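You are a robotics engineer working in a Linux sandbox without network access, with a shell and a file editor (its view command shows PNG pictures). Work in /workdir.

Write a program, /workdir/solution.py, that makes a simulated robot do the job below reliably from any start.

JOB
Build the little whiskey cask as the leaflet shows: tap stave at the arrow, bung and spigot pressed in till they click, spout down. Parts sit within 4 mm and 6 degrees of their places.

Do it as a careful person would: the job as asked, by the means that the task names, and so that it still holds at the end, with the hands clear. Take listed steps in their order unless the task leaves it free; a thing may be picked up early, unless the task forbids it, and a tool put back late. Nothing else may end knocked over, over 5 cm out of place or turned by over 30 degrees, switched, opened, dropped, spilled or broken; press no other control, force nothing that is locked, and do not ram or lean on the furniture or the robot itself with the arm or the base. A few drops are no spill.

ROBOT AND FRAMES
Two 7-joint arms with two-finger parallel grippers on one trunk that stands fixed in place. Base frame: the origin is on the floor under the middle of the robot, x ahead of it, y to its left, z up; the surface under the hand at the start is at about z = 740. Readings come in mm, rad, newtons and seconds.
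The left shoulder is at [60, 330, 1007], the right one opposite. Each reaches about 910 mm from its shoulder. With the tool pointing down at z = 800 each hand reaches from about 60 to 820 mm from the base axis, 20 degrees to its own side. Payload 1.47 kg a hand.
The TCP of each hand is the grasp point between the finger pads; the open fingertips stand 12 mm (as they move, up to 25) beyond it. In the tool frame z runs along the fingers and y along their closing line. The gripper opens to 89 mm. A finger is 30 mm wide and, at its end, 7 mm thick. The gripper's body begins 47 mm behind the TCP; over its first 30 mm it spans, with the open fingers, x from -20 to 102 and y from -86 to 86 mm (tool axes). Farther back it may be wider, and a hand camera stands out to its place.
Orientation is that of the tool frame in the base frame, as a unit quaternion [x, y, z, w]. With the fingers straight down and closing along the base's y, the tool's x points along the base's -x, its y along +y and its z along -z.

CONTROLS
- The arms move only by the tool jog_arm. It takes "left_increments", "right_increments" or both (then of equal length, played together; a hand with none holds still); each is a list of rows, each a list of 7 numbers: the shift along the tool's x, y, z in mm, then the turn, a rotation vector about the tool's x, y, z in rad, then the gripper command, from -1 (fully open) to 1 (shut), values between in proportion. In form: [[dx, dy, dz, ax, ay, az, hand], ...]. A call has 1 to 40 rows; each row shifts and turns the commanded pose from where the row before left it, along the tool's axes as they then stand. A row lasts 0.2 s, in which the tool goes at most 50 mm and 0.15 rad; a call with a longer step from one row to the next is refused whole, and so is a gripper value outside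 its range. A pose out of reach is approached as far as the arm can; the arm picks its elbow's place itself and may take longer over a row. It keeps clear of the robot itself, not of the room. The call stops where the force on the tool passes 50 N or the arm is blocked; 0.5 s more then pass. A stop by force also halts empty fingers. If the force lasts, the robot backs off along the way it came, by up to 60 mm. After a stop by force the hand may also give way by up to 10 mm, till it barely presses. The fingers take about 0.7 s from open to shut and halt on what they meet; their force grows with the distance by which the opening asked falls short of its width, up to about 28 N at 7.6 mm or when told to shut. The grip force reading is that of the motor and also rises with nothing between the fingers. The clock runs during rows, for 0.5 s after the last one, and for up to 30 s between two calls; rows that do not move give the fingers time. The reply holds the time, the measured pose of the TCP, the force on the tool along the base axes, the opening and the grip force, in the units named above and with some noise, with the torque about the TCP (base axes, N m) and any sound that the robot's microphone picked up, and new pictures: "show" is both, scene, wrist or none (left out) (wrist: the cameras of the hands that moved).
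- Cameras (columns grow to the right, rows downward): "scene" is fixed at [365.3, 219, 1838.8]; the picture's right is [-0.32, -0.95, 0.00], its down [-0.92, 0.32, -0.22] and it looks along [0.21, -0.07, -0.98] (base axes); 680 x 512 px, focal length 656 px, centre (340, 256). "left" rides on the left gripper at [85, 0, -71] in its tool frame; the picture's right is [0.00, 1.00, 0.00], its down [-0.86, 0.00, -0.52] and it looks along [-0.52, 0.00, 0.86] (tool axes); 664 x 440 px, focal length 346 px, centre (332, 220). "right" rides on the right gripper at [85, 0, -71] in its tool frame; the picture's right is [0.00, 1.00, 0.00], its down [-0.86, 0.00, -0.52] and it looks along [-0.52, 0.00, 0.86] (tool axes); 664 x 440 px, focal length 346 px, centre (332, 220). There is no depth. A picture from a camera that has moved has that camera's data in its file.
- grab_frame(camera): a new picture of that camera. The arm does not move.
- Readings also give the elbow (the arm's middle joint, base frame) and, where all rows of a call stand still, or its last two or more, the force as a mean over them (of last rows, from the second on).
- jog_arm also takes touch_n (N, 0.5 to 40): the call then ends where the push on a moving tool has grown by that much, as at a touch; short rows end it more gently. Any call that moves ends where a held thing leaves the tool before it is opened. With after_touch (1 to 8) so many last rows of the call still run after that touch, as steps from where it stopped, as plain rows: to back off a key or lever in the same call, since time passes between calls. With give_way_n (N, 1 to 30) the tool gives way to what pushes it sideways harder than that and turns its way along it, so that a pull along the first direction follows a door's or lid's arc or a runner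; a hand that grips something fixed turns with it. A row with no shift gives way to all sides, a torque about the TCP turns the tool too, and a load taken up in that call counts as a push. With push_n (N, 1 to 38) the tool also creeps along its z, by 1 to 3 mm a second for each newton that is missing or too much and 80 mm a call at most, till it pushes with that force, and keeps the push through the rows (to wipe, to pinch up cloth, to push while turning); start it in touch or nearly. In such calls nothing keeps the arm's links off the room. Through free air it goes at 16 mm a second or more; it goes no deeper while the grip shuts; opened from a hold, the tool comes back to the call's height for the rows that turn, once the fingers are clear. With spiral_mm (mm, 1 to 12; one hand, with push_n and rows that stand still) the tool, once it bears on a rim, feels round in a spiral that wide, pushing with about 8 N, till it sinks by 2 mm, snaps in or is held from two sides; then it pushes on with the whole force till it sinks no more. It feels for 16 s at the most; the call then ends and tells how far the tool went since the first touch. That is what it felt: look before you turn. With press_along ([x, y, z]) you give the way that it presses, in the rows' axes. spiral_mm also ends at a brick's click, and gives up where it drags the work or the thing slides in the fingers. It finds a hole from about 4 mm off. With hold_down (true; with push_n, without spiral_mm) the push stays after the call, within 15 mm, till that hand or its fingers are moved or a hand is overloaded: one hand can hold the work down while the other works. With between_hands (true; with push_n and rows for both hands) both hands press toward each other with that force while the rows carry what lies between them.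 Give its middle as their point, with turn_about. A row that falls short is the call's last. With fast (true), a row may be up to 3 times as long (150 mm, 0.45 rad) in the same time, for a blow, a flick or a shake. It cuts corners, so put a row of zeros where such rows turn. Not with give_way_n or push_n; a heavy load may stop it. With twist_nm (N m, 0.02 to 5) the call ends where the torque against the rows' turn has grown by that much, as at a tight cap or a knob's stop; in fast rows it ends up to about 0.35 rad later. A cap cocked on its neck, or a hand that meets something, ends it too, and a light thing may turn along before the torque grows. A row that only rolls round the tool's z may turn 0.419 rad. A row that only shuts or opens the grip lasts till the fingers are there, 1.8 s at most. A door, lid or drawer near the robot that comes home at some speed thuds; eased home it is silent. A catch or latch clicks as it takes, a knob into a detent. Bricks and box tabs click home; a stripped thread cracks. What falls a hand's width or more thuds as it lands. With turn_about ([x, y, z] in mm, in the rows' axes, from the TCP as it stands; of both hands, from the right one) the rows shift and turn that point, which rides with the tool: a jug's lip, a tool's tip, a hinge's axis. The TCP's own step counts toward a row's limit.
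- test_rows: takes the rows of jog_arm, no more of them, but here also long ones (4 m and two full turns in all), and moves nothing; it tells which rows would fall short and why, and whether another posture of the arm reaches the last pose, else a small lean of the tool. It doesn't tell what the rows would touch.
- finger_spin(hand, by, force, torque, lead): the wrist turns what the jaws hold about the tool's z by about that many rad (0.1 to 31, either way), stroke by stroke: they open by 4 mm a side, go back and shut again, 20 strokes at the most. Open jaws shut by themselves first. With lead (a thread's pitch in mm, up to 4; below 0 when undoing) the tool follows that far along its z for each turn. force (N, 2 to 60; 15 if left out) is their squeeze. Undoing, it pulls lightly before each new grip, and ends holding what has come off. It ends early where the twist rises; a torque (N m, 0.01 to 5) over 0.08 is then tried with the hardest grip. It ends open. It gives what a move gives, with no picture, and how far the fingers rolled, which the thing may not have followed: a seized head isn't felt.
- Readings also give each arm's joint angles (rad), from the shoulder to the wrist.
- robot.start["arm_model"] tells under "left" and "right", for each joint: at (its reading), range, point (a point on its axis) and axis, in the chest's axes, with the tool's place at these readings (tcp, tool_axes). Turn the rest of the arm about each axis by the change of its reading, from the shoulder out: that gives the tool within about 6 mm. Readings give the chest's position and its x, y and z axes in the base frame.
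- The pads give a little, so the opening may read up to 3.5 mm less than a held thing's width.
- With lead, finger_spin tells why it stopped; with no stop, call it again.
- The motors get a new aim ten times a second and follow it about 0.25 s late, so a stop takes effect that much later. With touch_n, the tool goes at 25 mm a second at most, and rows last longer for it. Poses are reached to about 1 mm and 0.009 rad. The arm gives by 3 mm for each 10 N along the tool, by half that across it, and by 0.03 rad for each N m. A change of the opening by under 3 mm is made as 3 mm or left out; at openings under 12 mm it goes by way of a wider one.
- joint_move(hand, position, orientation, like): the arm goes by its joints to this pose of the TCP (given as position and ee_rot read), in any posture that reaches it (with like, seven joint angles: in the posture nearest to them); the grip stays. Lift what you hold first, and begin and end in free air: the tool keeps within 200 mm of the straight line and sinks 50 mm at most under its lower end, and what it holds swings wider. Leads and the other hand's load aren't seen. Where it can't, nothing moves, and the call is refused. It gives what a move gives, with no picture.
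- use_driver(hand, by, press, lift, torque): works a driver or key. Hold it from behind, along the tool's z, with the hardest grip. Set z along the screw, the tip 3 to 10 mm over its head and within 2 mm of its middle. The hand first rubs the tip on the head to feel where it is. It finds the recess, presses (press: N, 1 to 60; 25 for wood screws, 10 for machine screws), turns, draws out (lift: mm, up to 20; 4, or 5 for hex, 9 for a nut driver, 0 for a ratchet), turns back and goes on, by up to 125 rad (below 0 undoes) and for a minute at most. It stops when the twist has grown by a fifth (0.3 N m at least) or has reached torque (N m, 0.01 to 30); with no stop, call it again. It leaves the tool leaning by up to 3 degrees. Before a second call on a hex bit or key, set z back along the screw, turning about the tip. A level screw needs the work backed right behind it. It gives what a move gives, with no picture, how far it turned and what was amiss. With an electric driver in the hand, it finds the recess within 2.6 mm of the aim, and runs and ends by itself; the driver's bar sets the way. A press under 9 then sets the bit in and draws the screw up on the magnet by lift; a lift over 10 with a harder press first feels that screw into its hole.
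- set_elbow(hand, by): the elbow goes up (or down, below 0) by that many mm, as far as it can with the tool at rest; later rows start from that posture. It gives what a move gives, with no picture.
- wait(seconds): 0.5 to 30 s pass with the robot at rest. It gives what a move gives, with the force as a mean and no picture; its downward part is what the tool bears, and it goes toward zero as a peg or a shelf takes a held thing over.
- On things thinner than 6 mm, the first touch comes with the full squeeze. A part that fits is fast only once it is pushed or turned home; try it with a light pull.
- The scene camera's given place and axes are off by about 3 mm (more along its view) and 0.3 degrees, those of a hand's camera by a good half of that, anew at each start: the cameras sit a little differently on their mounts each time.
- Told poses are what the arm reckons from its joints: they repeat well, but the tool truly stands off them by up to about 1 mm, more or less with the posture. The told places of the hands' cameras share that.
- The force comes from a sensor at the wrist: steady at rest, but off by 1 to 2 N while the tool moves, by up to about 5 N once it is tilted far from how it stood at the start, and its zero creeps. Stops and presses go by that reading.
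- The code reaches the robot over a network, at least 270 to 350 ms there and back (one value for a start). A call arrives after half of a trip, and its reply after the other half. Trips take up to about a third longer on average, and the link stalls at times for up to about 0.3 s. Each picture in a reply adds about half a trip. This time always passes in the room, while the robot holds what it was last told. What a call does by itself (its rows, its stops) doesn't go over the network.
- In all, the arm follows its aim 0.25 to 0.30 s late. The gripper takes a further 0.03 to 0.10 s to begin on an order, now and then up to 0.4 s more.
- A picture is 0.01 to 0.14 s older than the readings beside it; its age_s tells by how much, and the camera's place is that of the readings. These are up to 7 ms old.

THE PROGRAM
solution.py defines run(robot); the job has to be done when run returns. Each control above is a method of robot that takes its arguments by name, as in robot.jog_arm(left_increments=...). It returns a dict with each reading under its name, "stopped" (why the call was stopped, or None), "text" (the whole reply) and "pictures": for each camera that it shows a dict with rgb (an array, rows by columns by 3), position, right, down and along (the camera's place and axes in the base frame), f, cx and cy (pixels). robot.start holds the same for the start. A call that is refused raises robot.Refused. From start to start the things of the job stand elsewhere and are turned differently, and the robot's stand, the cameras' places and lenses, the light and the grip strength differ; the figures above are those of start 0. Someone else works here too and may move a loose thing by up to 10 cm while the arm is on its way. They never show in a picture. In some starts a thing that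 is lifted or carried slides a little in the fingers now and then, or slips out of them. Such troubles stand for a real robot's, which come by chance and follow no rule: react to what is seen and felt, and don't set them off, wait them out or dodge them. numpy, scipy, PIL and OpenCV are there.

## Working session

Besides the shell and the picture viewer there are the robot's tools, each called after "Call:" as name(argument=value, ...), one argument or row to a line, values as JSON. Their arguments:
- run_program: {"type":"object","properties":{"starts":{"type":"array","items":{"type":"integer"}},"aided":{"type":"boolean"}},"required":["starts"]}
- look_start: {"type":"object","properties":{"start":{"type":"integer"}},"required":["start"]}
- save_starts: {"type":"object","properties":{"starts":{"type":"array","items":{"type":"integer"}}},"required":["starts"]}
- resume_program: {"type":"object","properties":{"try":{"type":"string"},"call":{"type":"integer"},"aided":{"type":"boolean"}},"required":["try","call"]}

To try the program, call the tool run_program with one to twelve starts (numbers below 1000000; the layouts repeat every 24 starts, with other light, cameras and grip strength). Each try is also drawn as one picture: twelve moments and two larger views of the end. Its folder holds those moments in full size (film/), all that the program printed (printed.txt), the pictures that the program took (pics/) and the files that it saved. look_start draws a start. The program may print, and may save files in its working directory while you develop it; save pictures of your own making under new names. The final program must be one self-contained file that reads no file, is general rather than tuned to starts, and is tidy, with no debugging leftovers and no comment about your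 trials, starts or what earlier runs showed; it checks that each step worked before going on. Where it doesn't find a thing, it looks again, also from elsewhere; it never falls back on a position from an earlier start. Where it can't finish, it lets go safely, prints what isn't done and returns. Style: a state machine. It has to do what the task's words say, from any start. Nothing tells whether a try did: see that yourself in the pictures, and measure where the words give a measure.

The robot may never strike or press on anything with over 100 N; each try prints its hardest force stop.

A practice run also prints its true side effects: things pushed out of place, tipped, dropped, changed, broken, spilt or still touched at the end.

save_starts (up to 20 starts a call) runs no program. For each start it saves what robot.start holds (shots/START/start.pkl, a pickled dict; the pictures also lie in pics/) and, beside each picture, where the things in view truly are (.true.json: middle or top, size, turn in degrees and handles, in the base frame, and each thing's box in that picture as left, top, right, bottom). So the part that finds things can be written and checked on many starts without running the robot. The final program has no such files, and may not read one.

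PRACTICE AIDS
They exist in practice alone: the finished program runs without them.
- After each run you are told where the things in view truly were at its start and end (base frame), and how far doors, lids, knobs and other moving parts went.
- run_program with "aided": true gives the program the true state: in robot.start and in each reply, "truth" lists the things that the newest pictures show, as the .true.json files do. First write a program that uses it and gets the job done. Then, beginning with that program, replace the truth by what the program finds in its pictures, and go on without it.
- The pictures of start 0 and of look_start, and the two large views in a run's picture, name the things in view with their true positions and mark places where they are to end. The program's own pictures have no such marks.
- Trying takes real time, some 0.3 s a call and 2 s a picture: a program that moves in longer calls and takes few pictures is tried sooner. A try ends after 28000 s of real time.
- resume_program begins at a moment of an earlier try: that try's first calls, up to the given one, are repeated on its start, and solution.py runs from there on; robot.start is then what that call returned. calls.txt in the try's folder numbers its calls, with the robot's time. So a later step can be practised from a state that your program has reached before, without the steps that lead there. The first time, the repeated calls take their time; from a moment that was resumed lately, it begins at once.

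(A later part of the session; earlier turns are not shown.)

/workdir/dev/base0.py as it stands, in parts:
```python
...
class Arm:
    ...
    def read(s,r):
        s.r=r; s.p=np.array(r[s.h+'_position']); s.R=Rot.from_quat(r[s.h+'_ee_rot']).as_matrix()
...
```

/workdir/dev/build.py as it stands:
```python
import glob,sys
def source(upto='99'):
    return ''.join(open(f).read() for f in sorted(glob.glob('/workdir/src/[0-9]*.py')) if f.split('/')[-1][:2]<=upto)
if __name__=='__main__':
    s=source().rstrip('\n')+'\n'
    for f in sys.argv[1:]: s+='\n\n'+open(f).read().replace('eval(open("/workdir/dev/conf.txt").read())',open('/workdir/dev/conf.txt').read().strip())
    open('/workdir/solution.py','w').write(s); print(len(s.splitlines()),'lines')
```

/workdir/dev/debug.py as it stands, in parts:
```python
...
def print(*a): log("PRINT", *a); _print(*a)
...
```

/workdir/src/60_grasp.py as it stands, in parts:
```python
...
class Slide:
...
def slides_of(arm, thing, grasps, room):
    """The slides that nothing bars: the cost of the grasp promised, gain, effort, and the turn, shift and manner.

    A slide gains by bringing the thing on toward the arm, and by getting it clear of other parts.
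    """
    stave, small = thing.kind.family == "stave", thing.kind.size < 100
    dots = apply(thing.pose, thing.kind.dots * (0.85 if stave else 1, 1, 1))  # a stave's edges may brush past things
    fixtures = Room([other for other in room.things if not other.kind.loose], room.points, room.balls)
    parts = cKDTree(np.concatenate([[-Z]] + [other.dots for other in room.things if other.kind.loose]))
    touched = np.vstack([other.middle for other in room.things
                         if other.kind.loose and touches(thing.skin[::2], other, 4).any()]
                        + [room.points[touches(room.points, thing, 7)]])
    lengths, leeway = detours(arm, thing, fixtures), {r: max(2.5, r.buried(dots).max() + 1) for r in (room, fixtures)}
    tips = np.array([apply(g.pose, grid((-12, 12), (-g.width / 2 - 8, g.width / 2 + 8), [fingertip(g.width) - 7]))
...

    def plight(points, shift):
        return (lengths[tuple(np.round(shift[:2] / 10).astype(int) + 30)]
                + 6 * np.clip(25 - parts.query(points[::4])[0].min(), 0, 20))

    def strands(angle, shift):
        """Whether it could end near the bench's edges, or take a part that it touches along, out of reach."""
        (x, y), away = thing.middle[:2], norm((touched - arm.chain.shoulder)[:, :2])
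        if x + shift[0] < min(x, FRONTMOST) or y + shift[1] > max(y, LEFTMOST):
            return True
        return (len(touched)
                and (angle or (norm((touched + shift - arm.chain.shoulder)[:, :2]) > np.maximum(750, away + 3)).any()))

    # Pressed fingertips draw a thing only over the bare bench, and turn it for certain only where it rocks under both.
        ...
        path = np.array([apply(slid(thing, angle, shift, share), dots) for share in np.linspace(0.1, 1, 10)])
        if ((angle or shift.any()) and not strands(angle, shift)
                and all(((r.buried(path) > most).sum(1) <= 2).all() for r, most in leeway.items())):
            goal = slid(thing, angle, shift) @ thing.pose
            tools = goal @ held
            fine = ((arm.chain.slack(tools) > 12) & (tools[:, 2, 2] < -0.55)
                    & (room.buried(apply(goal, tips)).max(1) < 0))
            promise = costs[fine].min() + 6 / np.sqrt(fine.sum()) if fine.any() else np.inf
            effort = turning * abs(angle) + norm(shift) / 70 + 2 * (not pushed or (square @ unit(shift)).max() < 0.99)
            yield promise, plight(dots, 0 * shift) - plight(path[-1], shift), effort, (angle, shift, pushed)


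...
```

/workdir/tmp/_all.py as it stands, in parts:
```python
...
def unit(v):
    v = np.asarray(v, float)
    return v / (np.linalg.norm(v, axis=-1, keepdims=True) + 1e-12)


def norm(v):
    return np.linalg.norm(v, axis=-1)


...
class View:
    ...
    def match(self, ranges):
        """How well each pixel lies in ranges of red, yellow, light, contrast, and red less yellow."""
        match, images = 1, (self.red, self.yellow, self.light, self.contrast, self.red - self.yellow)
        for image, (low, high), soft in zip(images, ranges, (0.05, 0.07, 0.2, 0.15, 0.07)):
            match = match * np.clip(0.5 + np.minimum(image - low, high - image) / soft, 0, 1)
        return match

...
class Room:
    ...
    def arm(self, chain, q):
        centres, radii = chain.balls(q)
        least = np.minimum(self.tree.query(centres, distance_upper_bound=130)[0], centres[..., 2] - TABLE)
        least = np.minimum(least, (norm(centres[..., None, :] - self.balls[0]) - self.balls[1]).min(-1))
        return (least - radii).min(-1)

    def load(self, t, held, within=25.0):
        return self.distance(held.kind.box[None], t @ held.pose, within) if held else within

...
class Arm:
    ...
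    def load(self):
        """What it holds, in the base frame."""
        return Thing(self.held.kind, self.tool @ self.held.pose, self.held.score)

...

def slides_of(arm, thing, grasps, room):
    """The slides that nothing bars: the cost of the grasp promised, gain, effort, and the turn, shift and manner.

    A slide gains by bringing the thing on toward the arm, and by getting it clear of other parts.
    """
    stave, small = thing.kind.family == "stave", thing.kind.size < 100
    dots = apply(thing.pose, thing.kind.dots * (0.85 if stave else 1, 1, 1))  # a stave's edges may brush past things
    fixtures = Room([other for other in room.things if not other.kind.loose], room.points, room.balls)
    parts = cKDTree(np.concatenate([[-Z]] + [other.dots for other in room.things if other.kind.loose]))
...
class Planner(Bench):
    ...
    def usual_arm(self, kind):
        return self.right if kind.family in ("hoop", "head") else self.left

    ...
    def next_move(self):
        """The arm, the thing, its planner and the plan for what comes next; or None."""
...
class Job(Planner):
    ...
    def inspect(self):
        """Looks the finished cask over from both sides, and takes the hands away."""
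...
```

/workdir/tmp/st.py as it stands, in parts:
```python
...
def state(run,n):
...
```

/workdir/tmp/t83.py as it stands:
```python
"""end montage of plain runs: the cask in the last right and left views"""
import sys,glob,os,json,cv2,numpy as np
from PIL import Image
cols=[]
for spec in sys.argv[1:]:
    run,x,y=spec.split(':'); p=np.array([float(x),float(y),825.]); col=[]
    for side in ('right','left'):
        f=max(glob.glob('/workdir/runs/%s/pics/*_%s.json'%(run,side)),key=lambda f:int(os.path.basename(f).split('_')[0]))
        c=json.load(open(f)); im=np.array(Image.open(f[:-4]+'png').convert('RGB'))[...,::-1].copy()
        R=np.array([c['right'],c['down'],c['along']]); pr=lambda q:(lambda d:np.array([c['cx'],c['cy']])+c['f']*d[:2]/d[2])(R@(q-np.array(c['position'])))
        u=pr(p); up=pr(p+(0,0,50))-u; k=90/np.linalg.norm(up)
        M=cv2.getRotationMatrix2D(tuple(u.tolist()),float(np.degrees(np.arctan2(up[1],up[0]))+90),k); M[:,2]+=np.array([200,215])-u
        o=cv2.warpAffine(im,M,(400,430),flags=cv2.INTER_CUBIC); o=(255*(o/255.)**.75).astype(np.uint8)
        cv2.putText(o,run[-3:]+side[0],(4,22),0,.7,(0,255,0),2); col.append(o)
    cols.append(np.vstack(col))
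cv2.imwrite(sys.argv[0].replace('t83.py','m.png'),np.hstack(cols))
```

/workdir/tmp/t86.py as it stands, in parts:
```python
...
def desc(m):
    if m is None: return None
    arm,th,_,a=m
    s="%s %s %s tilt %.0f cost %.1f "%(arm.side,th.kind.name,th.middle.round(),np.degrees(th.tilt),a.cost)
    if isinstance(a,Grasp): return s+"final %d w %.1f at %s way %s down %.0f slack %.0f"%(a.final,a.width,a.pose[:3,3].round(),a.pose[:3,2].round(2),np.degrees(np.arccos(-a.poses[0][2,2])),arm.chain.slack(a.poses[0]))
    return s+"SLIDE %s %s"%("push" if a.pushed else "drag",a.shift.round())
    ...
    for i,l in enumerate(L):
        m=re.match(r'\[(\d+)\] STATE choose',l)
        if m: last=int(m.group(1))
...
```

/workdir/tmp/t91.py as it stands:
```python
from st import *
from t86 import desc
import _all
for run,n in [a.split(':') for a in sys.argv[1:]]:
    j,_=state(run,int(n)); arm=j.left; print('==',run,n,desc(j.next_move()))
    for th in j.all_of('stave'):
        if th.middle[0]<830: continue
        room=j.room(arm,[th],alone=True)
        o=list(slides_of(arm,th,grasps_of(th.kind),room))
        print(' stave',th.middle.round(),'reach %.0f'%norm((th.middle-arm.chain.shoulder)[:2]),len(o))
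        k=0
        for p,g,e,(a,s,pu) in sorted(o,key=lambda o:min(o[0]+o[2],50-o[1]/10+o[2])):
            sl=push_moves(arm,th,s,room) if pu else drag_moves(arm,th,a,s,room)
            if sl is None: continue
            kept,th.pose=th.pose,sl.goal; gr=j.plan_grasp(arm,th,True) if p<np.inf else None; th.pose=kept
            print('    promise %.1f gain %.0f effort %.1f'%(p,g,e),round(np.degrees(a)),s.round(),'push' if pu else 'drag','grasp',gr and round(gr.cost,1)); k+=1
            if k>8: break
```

```bash
cd /workdir && for r in 024_start378 025_start402 026_start426 027_start450 032_start498; do echo "== $r $(grep -c 'is built' runs/$r/printed.txt)"; grep "TAKE" runs/$r/log.txt | sed 's/  */ /g; s/\[ /[/g' | grep "stave \[\(8[4-9]\|9\)" | sed 's/TAKE left oak stave//; s/ 0\. 0\. 0\. 0\. *\]/]/' | cut -c1-75; done; echo; for f in runs/0{2,3}*/log.txt; do n=$(grep -c SLIDE $f); s=${f%/*}; s=${s##*start}; [ $n -gt 0 ] && echo -n "$(basename ${f%/*}):L$((s%24)):$n "; done
```

```text
== 024_start378 0
[446]  [853. 430. 759.] tilt 95 cost 2.1 SLIDE drag [6. -69.8 0. -0. -0. -3
== 025_start402 1
[458]  [852. 431. 759.] tilt 95 cost 1.2 SLIDE drag [-9.6 109.6]
[498]  [851. 507. 754.] tilt 102 cost 12.5 final 0 width 42.2 open 58.2 at 
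[666]  [918. 467. 750.] tilt 91 cost 2.6 SLIDE drag [-102.1 40.9 0. 0. 0. 3
== 026_start426 0
[332]  [840. 530. 749.] tilt 90 cost 12.7 final 0 width 42.2 open 58.2 at [
[523]  [854. 430. 760.] tilt 95 cost 2.1 SLIDE drag [2.7 -34.9 0. -0. 0. -3
[563]  [866. 402. 751.] tilt 83 cost 1.0 SLIDE drag [26.6 -22.8 0. -0. -0. 
[612]  [874. 401. 750.] tilt 84 cost 1.1 SLIDE drag [11.2 -8.4 0. -0. 0. -3
[657]  [892. 393. 750.] tilt 84 cost 2.8 SLIDE drag [2.1 -13.8 0. -0. 0. -3
[699]  [896. 387. 750.] tilt 84 cost 6.0 SLIDE drag [1.5 -13.9 0. -0. 0. -3
[716]  [895. 386. 751.] tilt 83 cost 2.6 SLIDE drag [-8.9 109.6]
[761]  [884. 496. 750.] tilt 84 cost 1.4 SLIDE drag [-39. 58.1]
[778]  [842. 558. 749.] tilt 90 cost 2.3 SLIDE push [-66.9 20.7]
== 027_start450 1
[330]  [841. 531. 749.] tilt 90 cost 12.9 final 0 width 39.1 open 48.1 at [
[419]  [855. 431. 759.] tilt 94 cost 0.7 SLIDE drag [5.9 -69.7]
[460]  [850. 411. 756.] tilt 83 cost 2.0 SLIDE push [-0.4 -35.]
[553]  [859. 383. 749.] tilt 89 cost 0.9 SLIDE drag [-4. 69.9]
[570]  [858. 450. 749.] tilt 87 cost 0.9 SLIDE drag [-38.7 58.4 0. 0. -0. 5
[676]  [922. 470. 749.] tilt 90 cost 3.3 SLIDE drag [-69.5 8.4 0. 0. 0. 30.
[695]  [853. 477. 750.] tilt 91 cost 9.2 final 0 width 42.1 open 58.1 at [0
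== 032_start498 0
[381]  [840. 534. 749.] tilt 91 cost 12.5 final 0 width 39.1 open 48.1 at [
[551]  [853. 434. 759.] tilt 95 cost 1.2 SLIDE drag [29.4 63.5]
[644]  [869. 474. 756.] tilt 91 cost 1.3 SLIDE drag [14.8 31.7]
[661]  [876. 495. 752.] tilt 81 cost 0.9 SLIDE drag [-18.8 29.5]
[702]  [851. 518. 749.] tilt 90 cost 3.7 SLIDE push [-3.2 -69.9]
[718]  [856. 455. 749.] tilt 88 cost 2.5 SLIDE push [0.6 -35.]
[735]  [857. 430. 749.] tilt 91 cost 0.9 SLIDE drag [-1.6 35. 0. 0. 0. 30. 
[750]  [858. 461. 749.] tilt 90 cost 1.5 SLIDE drag [-61.7 33.1 0. 0. 0. 55
[790]  [853. 471. 749.] tilt 90 cost 5.0 final 0 width 40.9 open 56.9 at [0

021_start273:L9:4 022_start316:L4:5 022_start318:L6:2 022_start319:L7:2 022_start322:L10:10 023_start336:L0:3 023_start346:L10:1 023_start347:L11:1 023_start352:L16:1 024_start364:L4:1 024_start372:L12:1 024_start374:L14:2 024_start378:L18:2 024_start383:L23:1 025_start387:L3:1 025_start402:L18:2 025_start403:L19:1 025_start404:L20:1 025_start407:L23:1 026_start408:L0:3 026_start411:L3:1 026_start426:L18:10 026_start428:L20:1 026_start430:L22:1 027_start440:L8:7 027_start442:L10:1 027_start444:L12:1 027_start450:L18:5 027_start455:L23:2 028_start456:L0:4 028_start459:L3:1 032_start492:L12:9 032_start495:L15:1 032_start496:L16:1 032_start498:L18:7 034_start504:L0:2 034_start510:L6:1 036_start514:L10:1 036_start516:L12:1 039_start546:L18:3 039_start570:L18:2 039_start594:L18:4 039_start618:L18:6 
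```

```bash
cd /workdir && rm -rf tmp/src_040 && cp -r src tmp/src_040 && cat tmp/lib.py | head -20 && python3 - <<'EOF'
p='/workdir/src/60_grasp.py'; s=open(p).read()
def sub(a,b):
    global s
    assert s.count(a)==1,a
    s=s.replace(a,b)
sub('''    A slide gains by bringing the thing on toward the arm, and by getting it clear of other parts.
''','''    A slide gains by bringing the thing on toward the arm, and by getting it clear of other parts.
    One that lengthens its way to the arm may lead into a dead end, which counts as effort.
''')
sub('''    def plight(points, shift):
        return (lengths[tuple(np.round(shift[:2] / 10).astype(int) + 30)]
                + 6 * np.clip(25 - parts.query(points[::4])[0].min(), 0, 20))
''','''    def crowding(points):
        return 6 * np.clip(25 - parts.query(points[::4])[0].min(), 0, 20)
''')
sub('''        return (len(touched)
                and (angle or (norm((touched + shift - arm.chain.shoulder)[:, :2]) > np.maximum(750, away + 3)).any()))
''','''        after = norm((touched + shift - arm.chain.shoulder)[:, :2])
        return len(touched) and (angle or (after > np.maximum(750, away + 10)).any())
''')
sub('''            effort = turning * abs(angle) + norm(shift) / 70 + 2 * (not pushed or (square @ unit(shift)).max() < 0.99)
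            yield promise, plight(dots, 0 * shift) - plight(path[-1], shift), effort, (angle, shift, pushed)
''','''            nearer = lengths[30, 30] - lengths[tuple(np.round(shift[:2] / 10).astype(int) + 30)]
            effort = (turning * abs(angle) + norm(shift) / 70 + 2 * (not pushed or (square @ unit(shift)).max() < 0.99)
                      + 8 * (nearer < -20))
            yield promise, nearer + crowding(dots) - crowding(path[-1]), effort, (angle, shift, pushed)
''')
open(p,'w').write(s)
EOF
awk 'length>120' src/*.py; cd tmp; timeout 500 python3 t91.py 039_start618:508 039_start618:550 039_start618:567 039_start618:783
```

```text
import sys,time,pickle,glob
sys.path.insert(0,'/workdir/dev')
import build
open('/workdir/tmp/_all.py','w').write(build.source())
from _all import *
from data import *
np.set_printoptions(precision=2,suppress=True,linewidth=170)
def draw(v,rgb,items,sc=2,gam=0.7,crop=None,screens=None):
    im=cv2.resize((255*(rgb[...,::-1]/255.)**gam).astype(np.uint8),None,fx=sc,fy=sc,interpolation=cv2.INTER_CUBIC);U=[]
    cols=[(0,255,0),(255,0,255),(255,255,0),(0,0,255),(255,0,0),(0,255,255),(255,255,255),(128,255,128)]
    for n,(shape,t) in enumerate(items):
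        k,w=v.shown_edges(shape,t,screens);P=apply(t,shape.points[k]);T=shape.tangents[k]@t[:3,:3].T*0.8
        a=(v.project(P-T)+.5)*sc-.5;b=(v.project(P+T)+.5)*sc-.5;U.append(a)
        for p,q in zip(a,b): cv2.line(im,tuple(np.round(p*8).astype(int).tolist()),tuple(np.round(q*8).astype(int).tolist()),cols[n%8],1,cv2.LINE_AA,3)
    if crop is not None and len(np.concatenate(U)):
        U=np.concatenate(U);lo=np.maximum(U.min(0)-crop,0).astype(int);hi=(U.max(0)+crop).astype(int);im=im[lo[1]:hi[1],lo[0]:hi[0]]
    return im
def shape_fit(make,x0,obs,sig,its=6,slack=FREE):
    """obs: list of (views,t); fits shape parameters with a free pose for each"""
    x=np.array(x0,float);T=[t for _,t in obs]
== 039_start618 508 left oak stave [855. 431. 759.] tilt 95 cost 1.0 SLIDE drag [-6. 70.  0.]
 stave [855. 431. 759.] reach 801 11
    promise inf gain 211 effort 3.0 0 [-6. 70.  0.] drag grasp None
    promise inf gain 70 effort 2.2 0 [ 6. 13.  0.] drag grasp None
    promise inf gain 68 effort 3.0 0 [  6. -70.   0.] drag grasp None
    promise inf gain 50 effort 2.2 0 [  8. -11.   0.] drag grasp None
    promise inf gain 36 effort 2.5 0 [-3. 35.  0.] drag grasp None
    promise inf gain 10 effort 2.2 0 [-1. 14.  0.] drag grasp None
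    promise inf gain -10 effort 2.2 0 [  1. -14.   0.] drag grasp None
    promise inf gain -30 effort 10.5 0 [  3. -35.   0.] drag grasp None
    promise inf gain -70 effort 10.2 0 [ -6. -13.   0.] drag grasp None
 stave [926. 451. 749.] reach 874 12
    promise inf gain 0 effort 0.2 0 [ 2. 14.  0.] push grasp None
== 039_start618 550 left oak stave [869. 385. 749.] tilt 87 cost 1.1 SLIDE drag [-13.  32.   0.]
 stave [927. 447. 749.] reach 875 22
    promise inf gain 9 effort 0.2 0 [ 1. 14.  0.] push grasp None
 stave [869. 385. 749.] reach 811 13
    promise inf gain 10 effort 2.2 0 [ 2. 14.  0.] drag grasp None
    promise inf gain -30 effort 10.5 0 [-13.  32.   0.] drag grasp None
    promise inf gain -60 effort 8.2 0 [-14.   2.   0.] push grasp None
    promise inf gain -50 effort 10.2 0 [-5. 13.  0.] drag grasp None
    promise inf gain -50 effort 10.2 0 [-11.   9.   0.] drag grasp None
    promise inf gain -60 effort 10.2 0 [-14.   2.   0.] drag grasp None
    promise inf gain -70 effort 10.2 0 [-13.  -5.   0.] drag grasp None
    promise inf gain -70 effort 10.2 0 [ -9. -11.   0.] drag grasp None
    promise inf gain -70 effort 10.2 0 [ -2. -14.   0.] drag grasp None
== 039_start618 567 left oak stave [858. 412. 749.] tilt 86 cost 1.0 SLIDE drag [ -3. -35.   0.]
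 stave [928. 446. 749.] reach 876 16
 stave [858. 412. 749.] reach 803 7
    promise inf gain 50 effort 2.2 0 [  6. -13.   0.] drag grasp None
    promise inf gain -10 effort 0.2 0 [ -1. -14.   0.] push grasp None
    promise inf gain -10 effort 2.2 0 [ -1. -14.   0.] drag grasp None
    promise inf gain -30 effort 10.5 0 [ -3. -35.   0.] drag grasp None
    promise inf gain -70 effort 11.0 0 [ -6. -70.   0.] drag grasp None
== 039_start618 783 left oak stave [862. 414. 749.] tilt 92 cost 1.0 SLIDE drag [ -2. -35.   0.]
 stave [927. 455. 749.] reach 876 20
 stave [862. 414. 749.] reach 807 8
    promise inf gain -10 effort 2.2 0 [ -1. -14.   0.] drag grasp None
    promise inf gain -10 effort 2.2 0 [  6. -12.   0.] drag grasp None
    promise inf gain 29 effort 10.5 0 [ -2. -35.   0.] drag grasp None
    promise inf gain -50 effort 10.2 0 [-6. 12.  0.] drag grasp None
    promise inf gain -50 effort 10.2 0 [-12.   8.   0.] drag grasp None
    promise inf gain -70 effort 10.2 0 [ -8. -12.   0.] drag grasp None
```

```bash
cd /workdir && cp tmp/src_040/60_grasp.py src/60_grasp.py && python3 - <<'EOF'
p='/workdir/src/60_grasp.py'; s=open(p).read()
a='''        return (len(touched)
                and (angle or (norm((touched + shift - arm.chain.shoulder)[:, :2]) > np.maximum(750, away + 3)).any()))
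'''
b='''        after = norm((touched + shift - arm.chain.shoulder)[:, :2])
        return len(touched) and (angle or (after > np.maximum(750, away + 10)).any())
'''
assert s.count(a)==1; open(p,'w').write(s.replace(a,b))
EOF
cd tmp && cat > t92.py <<'EOF'
from st import *
from t86 import desc
import _all,re,inspect
new=_all.slides_of
exec(inspect.getsource(new).replace('away + 10','away + 3').replace('def slides_of','def slides_old'),_all.__dict__)
old=_all.slides_old
part=int(sys.argv[1]); same=0; bad=0
for f in sorted(glob.glob('/workdir/runs/0[23]*/log.txt'))[part::2]:
    run=f.split('/')[-2]; last=None
    for l in open(f):
        m=re.match(r'\[(\d+)\] STATE choose',l)
        if m: last=int(m.group(1))
        if last and 'SLIDE' in l:
            n,last=last,None
            try: j,_=state(run,n)
            except Exception as e: bad+=1; continue
            if not any(norm((t.middle-j.usual_arm(t.kind).chain.shoulder)[:2])>660 for t in j.wanted): same+=1; continue
            _all.slides_of=old; a=desc(j.next_move()); _all.slides_of=new; b=desc(j.next_move())
            if a==b: same+=1
            else: print(run,'L%d'%(int(run.split('start')[1])%24),n,'\n   old',a,'\n   new',b,flush=True)
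print('same',same,'unloadable',bad)
EOF
python3 -c "import lib"; (OMP_NUM_THREADS=1 timeout 560 python3 t92.py 0 > o0.txt 2>&1 &) ; sleep 3; OMP_NUM_THREADS=1 timeout 555 python3 t92.py 1 > o1.txt 2>&1; sleep 2; cat o0.txt o1.txt | sed 's/  */ /g' | cut -c1-130
```

```text
024_start378 L18 440 
 old left oak stave [853. 430. 759.] tilt 94 cost 0.8 SLIDE drag [ 6. -70. 0.] 
 new left oak stave [853. 430. 759.] tilt 94 cost 0.8 SLIDE drag [-6. 70. 0.]
025_start402 L18 453 
 old None 
 new left oak stave [852. 431. 759.] tilt 95 cost 1.4 SLIDE drag [-6. 70. 0.]
026_start426 L18 517 
 old left oak stave [853. 431. 760.] tilt 94 cost 0.9 SLIDE drag [-3. 35. 0.] 
 new left oak stave [853. 431. 760.] tilt 94 cost 0.9 SLIDE drag [-5. 70. 0.]
026_start426 L18 710 
 old left oak stave [892. 380. 749.] tilt 88 cost 1.5 SLIDE drag [-18. 30. 0.] 
 new left oak stave [892. 380. 749.] tilt 88 cost 2.3 SLIDE drag [-1. 35. 0.]
039_start546 L18 643 
 old left oak stave [854. 430. 758.] tilt 94 cost 0.8 SLIDE drag [ 6. -70. 0.] 
 new left oak stave [854. 430. 758.] tilt 94 cost 0.8 SLIDE drag [-6. 70. 0.]
039_start546 L18 687 
 old left oak stave [852. 458. 758.] tilt 95 cost 1.1 SLIDE drag [-4. 35. 0.] 
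 new left oak stave [852. 458. 758.] tilt 95 cost 1.5 SLIDE drag [-8. 70. 0.]
039_start594 L18 438 
 old left oak stave [853. 431. 759.] tilt 94 cost 0.8 SLIDE drag [-3. 35. 0.] 
 new left oak stave [853. 431. 759.] tilt 94 cost 0.8 SLIDE drag [-6. 70. 0.]
039_start594 L18 484 
 old left oak stave [852. 460. 759.] tilt 95 cost 1.1 SLIDE drag [-4. 35. 0.] 
 new left oak stave [852. 460. 759.] tilt 95 cost 1.6 SLIDE drag [-9. 69. 0.]
same 30 unloadable 0
```

```bash
cd /workdir && pkill -f t92.py; python3 dev/build.py && diff solution.py tmp/solution_040.py; cp solution.py tmp/solution_041.py; awk 'length>120' solution.py | wc -l
```

```text
3041 lines
1827,1828c1827,1828
<         after = norm((touched + shift - arm.chain.shoulder)[:, :2])
<         return len(touched) and (angle or (after > np.maximum(750, away + 10)).any())
---
>         return (len(touched)
>                 and (angle or (norm((touched + shift - arm.chain.shoulder)[:, :2]) > np.maximum(750, away + 3)).any()))
0
```

Call:
run_program(
  starts=[642,666,690,714],
)

```text
start 642: the program ran to its end; ended at 1941 s after 1051 calls; force stops 0; side effects: none; picture: runs/041_start642/film.png
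truly, at the start (base frame, mm): cask stand middle [545.0, 122.0, 761.0], turned -99.0 degrees; tap stave middle [652.0, 424.0, 808.0], turned -89.0 degrees; oak stave middle [489.0, 368.0, 748.0], turned -59.0 degrees; oak stave middle [514.0, 284.0, 748.0], turned 25.0 degrees; oak stave middle [840.0, 531.0, 748.0], turned 155.0 degrees; oak stave middle [771.0, 352.0, 769.0], turned -97.0 degrees; oak stave middle [737.0, 282.0, 808.0], turned -89.0 degrees; oak stave middle [924.0, 451.0, 748.0], turned -97.0 degrees; oak stave middle [854.0, 431.0, 760.0], turned 154.0 degrees; iron hoop middle [649.0, -92.0, 746.0], turned -83.0 degrees; copper hoop middle [790.0, -50.0, 746.0], turned -90.0 degrees; brass hoop middle [463.0, -106.0, 746.0], turned -19.0 degrees; cask head middle [759.0, -254.0, 754.0], turned -179.0 degrees; bung middle [677.0, 115.0, 752.0], turned -117.0 degrees; brass spigot middle [757.0, 161.0, 773.0], turned -87.0 degrees
truly, at the end (base frame, mm): cask stand middle [545.0, 122.0, 761.0], turned -99.0 degrees; tap stave middle [505.0, 128.0, 826.0], turned -98.0 degrees; oak stave middle [589.0, 79.0, 826.0], turned 37.0 degrees; oak stave middle [551.0, 69.0, 826.0], turned -8.0 degrees; oak stave middle [599.0, 152.0, 826.0], turned 127.0 degrees; oak stave middle [517.0, 89.0, 826.0], turned -53.0 degrees; oak stave middle [528.0, 163.0, 826.0], turned -144.0 degrees; oak stave middle [566.0, 172.0, 826.0], turned 171.0 degrees; iron hoop middle [557.0, 121.0, 840.0], turned -59.0 degrees; copper hoop middle [557.0, 121.0, 860.0], turned -132.0 degrees; brass hoop middle [557.0, 121.0, 881.0], turned 11.0 degrees; cask head middle [559.0, 120.0, 896.0], turned 163.0 degrees; bung middle [559.0, 120.0, 911.0], turned 145.0 degrees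; brass spigot middle [489.0, 131.0, 806.0], turned -98.0 degrees; spreader disc middle [620.0, -495.0, 753.0], turned -90.0 degrees; sealing ring middle [695.0, -355.0, 752.0], turned -90.0 degrees
take: the oak stave slipped out of the left hand
approach: the oak stave isn't where it was
slide: the oak stave didn't slide as it should
set_down: the oak stave slipped out of the left hand
The cask is built.

start 666: the program ran to its end; ended at 1721 s after 1009 calls; force stops 0; side effects: none; picture: runs/041_start666/film.png
truly, at the start (base frame, mm): cask stand middle [545.0, 122.0, 761.0], turned -99.0 degrees; tap stave middle [652.0, 424.0, 808.0], turned -89.0 degrees; oak stave middle [489.0, 368.0, 748.0], turned -59.0 degrees; oak stave middle [514.0, 284.0, 748.0], turned 25.0 degrees; oak stave middle [840.0, 531.0, 748.0], turned 155.0 degrees; oak stave middle [771.0, 352.0, 769.0], turned -97.0 degrees; oak stave middle [737.0, 282.0, 808.0], turned -89.0 degrees; oak stave middle [924.0, 451.0, 748.0], turned -97.0 degrees; oak stave middle [854.0, 431.0, 760.0], turned 154.0 degrees; iron hoop middle [649.0, -92.0, 746.0], turned -83.0 degrees; copper hoop middle [790.0, -50.0, 746.0], turned -90.0 degrees; brass hoop middle [463.0, -106.0, 746.0], turned -19.0 degrees; cask head middle [759.0, -254.0, 754.0], turned -179.0 degrees; bung middle [677.0, 115.0, 752.0], turned -117.0 degrees; brass spigot middle [757.0, 161.0, 773.0], turned -87.0 degrees; finial middle [620.0, -355.0, 759.0], turned -90.0 degrees
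truly, at the end (base frame, mm): cask stand middle [546.0, 122.0, 761.0], turned -99.0 degrees; tap stave middle [505.0, 129.0, 826.0], turned -99.0 degrees; oak stave middle [600.0, 151.0, 826.0], turned 126.0 degrees; oak stave middle [528.0, 163.0, 826.0], turned -145.0 degrees; oak stave middle [566.0, 171.0, 826.0], turned 170.0 degrees; iron hoop middle [557.0, 120.0, 840.0], turned -47.0 degrees; copper hoop middle [558.0, 120.0, 860.0], turned -138.0 degrees; brass hoop middle [557.0, 120.0, 881.0], turned -2.0 degrees; cask head middle [556.0, 121.0, 896.0], turned -171.0 degrees; bung middle [556.0, 121.0, 910.0], turned 137.0 degrees; brass spigot middle [490.0, 132.0, 806.0], turned -99.0 degrees; finial middle [620.0, -425.0, 759.0], turned -90.0 degrees; finial middle [620.0, -355.0, 759.0], turned -90.0 degrees; spreader disc middle [620.0, -495.0, 753.0], turned -90.0 degrees; rosemary basket middle [695.0, -425.0, 766.0], turned -90.0 degrees; sealing ring middle [695.0, -355.0, 752.0], turned -90.0 degrees
set_down: the oak stave slipped out of the left hand
slide: the oak stave didn't slide as it should
The cask is built.

start 690: the program ran to its end; ended at 2143 s after 1246 calls; force stops 0; side effects: none; picture: runs/041_start690/film.png
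truly, at the start (base frame, mm): cask stand middle [545.0, 122.0, 761.0], turned -99.0 degrees; tap stave middle [652.0, 424.0, 808.0], turned -89.0 degrees; oak stave middle [489.0, 368.0, 748.0], turned -59.0 degrees; oak stave middle [514.0, 284.0, 748.0], turned 25.0 degrees; oak stave middle [840.0, 531.0, 748.0], turned 155.0 degrees; oak stave middle [771.0, 352.0, 769.0], turned -97.0 degrees; oak stave middle [737.0, 282.0, 808.0], turned -89.0 degrees; oak stave middle [924.0, 451.0, 748.0], turned -97.0 degrees; oak stave middle [854.0, 431.0, 760.0], turned 154.0 degrees; iron hoop middle [649.0, -92.0, 746.0], turned -83.0 degrees; copper hoop middle [790.0, -50.0, 746.0], turned -90.0 degrees; brass hoop middle [463.0, -106.0, 746.0], turned -19.0 degrees; cask head middle [759.0, -254.0, 754.0], turned -179.0 degrees; bung middle [677.0, 115.0, 752.0], turned -117.0 degrees; brass spigot middle [757.0, 161.0, 773.0], turned -87.0 degrees; finial middle [620.0, -355.0, 759.0], turned -90.0 degrees
truly, at the end (base frame, mm): cask stand middle [546.0, 122.0, 761.0], turned -99.0 degrees; tap stave middle [506.0, 129.0, 826.0], turned -99.0 degrees; oak stave middle [600.0, 150.0, 826.0], turned 125.0 degrees; oak stave middle [516.0, 90.0, 826.0], turned -54.0 degrees; oak stave middle [529.0, 163.0, 826.0], turned -145.0 degrees; oak stave middle [567.0, 171.0, 826.0], turned 170.0 degrees; iron hoop middle [558.0, 120.0, 840.0], turned -74.0 degrees; copper hoop middle [558.0, 120.0, 860.0], turned -136.0 degrees; brass hoop middle [558.0, 120.0, 881.0], turned -105.0 degrees; cask head middle [557.0, 120.0, 896.0], turned -175.0 degrees; bung middle [557.0, 120.0, 911.0], turned -176.0 degrees; brass spigot middle [490.0, 131.0, 806.0], turned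 -99.0 degrees; finial middle [620.0, -425.0, 759.0], turned -90.0 degrees; finial middle [620.0, -355.0, 759.0], turned -90.0 degrees; spreader disc middle [620.0, -495.0, 753.0], turned -90.0 degrees; plain pillar middle [695.0, -495.0, 798.0], turned -90.0 degrees
approach: the oak stave isn't where it was
set_down: something lies where the oak stave was to be set down
set_down: something lies where the oak stave was to be set down
set_hoop: the copper hoop can't be made out in the hand
take: the brass hoop slipped out of the right hand
take: the brass hoop slipped out of the right hand
push_home: the left fingertips don't meet the cask as they should
push_home: the left fingertips don't meet the cask as they should
push_home: the left fingertips don't meet the cask as they should
push_home: the left hand didn't get there: out of reach
push_home: the bung is no longer in its hole
The cask is built.

start 714: the program ran to its end; ended at 1899 s after 1060 calls; force stops 0; side effects: none; picture: runs/041_start714/film.png
truly, at the start (base frame, mm): cask stand middle [545.0, 122.0, 761.0], turned -99.0 degrees; tap stave middle [652.0, 424.0, 808.0], turned -89.0 degrees; oak stave middle [489.0, 368.0, 748.0], turned -59.0 degrees; oak stave middle [514.0, 284.0, 748.0], turned 25.0 degrees; oak stave middle [840.0, 531.0, 748.0], turned 155.0 degrees; oak stave middle [771.0, 352.0, 769.0], turned -97.0 degrees; oak stave middle [737.0, 282.0, 808.0], turned -89.0 degrees; oak stave middle [924.0, 451.0, 748.0], turned -97.0 degrees; oak stave middle [854.0, 431.0, 760.0], turned 154.0 degrees; iron hoop middle [649.0, -92.0, 746.0], turned -83.0 degrees; copper hoop middle [790.0, -50.0, 746.0], turned -90.0 degrees; brass hoop middle [463.0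, -106.0, 746.0], turned -19.0 degrees; cask head middle [759.0, -254.0, 754.0], turned -179.0 degrees; bung middle [677.0, 115.0, 752.0], turned -117.0 degrees; brass spigot middle [757.0, 161.0, 773.0], turned -87.0 degrees; finial middle [620.0, -355.0, 759.0], turned -90.0 degrees
truly, at the end (base frame, mm): cask stand middle [546.0, 122.0, 761.0], turned -99.0 degrees; tap stave middle [506.0, 128.0, 826.0], turned -99.0 degrees; oak stave middle [601.0, 150.0, 826.0], turned 125.0 degrees; oak stave middle [516.0, 89.0, 826.0], turned -53.0 degrees; oak stave middle [529.0, 163.0, 827.0], turned -144.0 degrees; oak stave middle [568.0, 171.0, 827.0], turned 169.0 degrees; iron hoop middle [558.0, 120.0, 841.0], turned -63.0 degrees; copper hoop middle [558.0, 120.0, 861.0], turned -139.0 degrees; brass hoop middle [558.0, 119.0, 882.0], turned 88.0 degrees; cask head middle [557.0, 119.0, 896.0], turned -174.0 degrees; bung middle [557.0, 119.0, 910.0], turned 140.0 degrees; brass spigot middle [490.0, 130.0, 806.0], turned -99.0 degrees; finial middle [620.0, -425.0, 759.0], turned -90.0 degrees; finial middle [620.0, -355.0, 759.0], turned -90.0 degrees; spreader disc middle [620.0, -495.0, 753.0], turned -90.0 degrees; plain pillar middle [695.0, -495.0, 798.0], turned -90.0 degrees
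set_down: the oak stave slipped out of the left hand
approach: the oak stave isn't where it was
set_down: the oak stave slipped out of the left hand
set_hoop: the copper hoop slipped out of the right hand
The cask is built.
```

```bash
cd /workdir && python3 tmp/t83.py 041_start642:557:121 041_start666:557:120 041_start690:558:120 041_start714:558:120 && cp tmp/m.png tmp/end041.png; ls runs/041_start690/pics | grep png | tail -84 | sed 's/.png//; s/_left/l/; s/_right/r/' | tr '\n' ' '
```

```text
735l 737r 738l 743r 744l 747l 749l 759r 761r 762l 767r 768l 776r 777l 780r 782r 795l 796l 797r 801l 802r 809l 810r 814r 816r 818r 826l 831l 832l 833r 834l 838l 839l 840r 843l 844r 852l 853r 856r 858r 870r 872r 874r 876r 878r 881l 883l 885l 887l 889l 891l 894r 896r 907r 909r 911r 913r 915r 918l 920l 922l 924l 926l 928l 930r 932r 945l 946l 947r 951l 952r 957l 958r 961r 963r 971l 973l 974r 978l 979r 984l 985r 988l 990l 
```

View /workdir/tmp/end041.png

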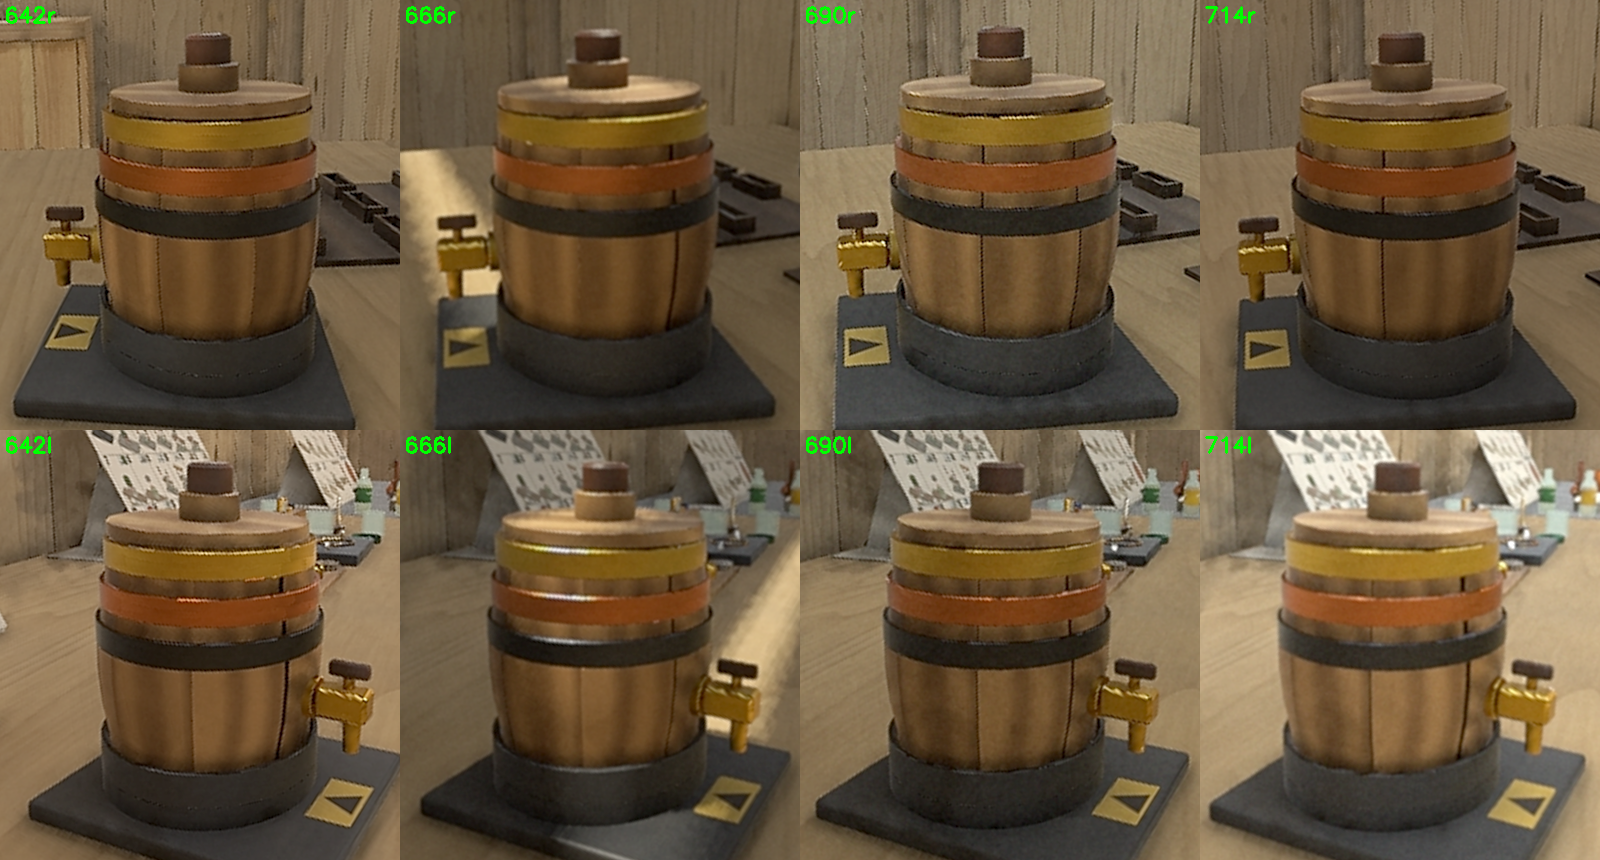

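```bash
cd /workdir && cat > tmp/t93.py <<'EOF'
"""crops round a point in the pictures of a plain run: RUN x y z from to [mm across]"""
import sys,glob,os,json,cv2,numpy as np
from PIL import Image
run=sys.argv[1]; p=np.array(sys.argv[2:5],float); a,b=map(int,sys.argv[5:7]); span=float(sys.argv[7]) if len(sys.argv)>7 else 160
fs=sorted(glob.glob('/workdir/runs/%s/pics/*.json'%run),key=lambda f:int(os.path.basename(f).split('_')[0])); ims=[]
for f in fs:
    n=int(os.path.basename(f).split('_')[0])
    if not a<=n<=b or 'true' in f: continue
    c=json.load(open(f)); R=np.array([c['right'],c['down'],c['along']]); d=R@(p-np.array(c['position']))
    u=np.array([c['cx'],c['cy']])+c['f']*d[:2]/d[2]
    if d[2]<30 or d[2]>330 or not(0<u[0]<664 and 0<u[1]<440): continue
    im=np.array(Image.open(f[:-4]+'png').convert('RGB'))[...,::-1].copy(); k=220/(span*c['f']/d[2])
    up=R@np.array([0,0,1.]); v=up[:2]-d[:2]/d[2]*up[2]
    M=cv2.getRotationMatrix2D(tuple(u.tolist()),float(np.degrees(np.arctan2(v[1],v[0]))+90),k); M[:,2]+=np.array([110,110])-u
    o=cv2.warpAffine(im,M,(220,220),flags=cv2.INTER_CUBIC); o=(255*(o/255.)**.75).astype(np.uint8)
    cv2.putText(o,'%d%s'%(n,f.split('_')[-1][0]),(3,16),0,.5,(0,255,0),2); ims.append(o)
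print(len(ims)); ims=ims[:35]; ims+=[ims[0]*0]*(-len(ims)%7)
cv2.imwrite('/workdir/tmp/m.png',np.vstack([np.hstack(ims[k:k+7]) for k in range(0,len(ims),7)]))
EOF
python3 tmp/t93.py 041_start690 557 120 912 965 1210 110
```

```text
26
```

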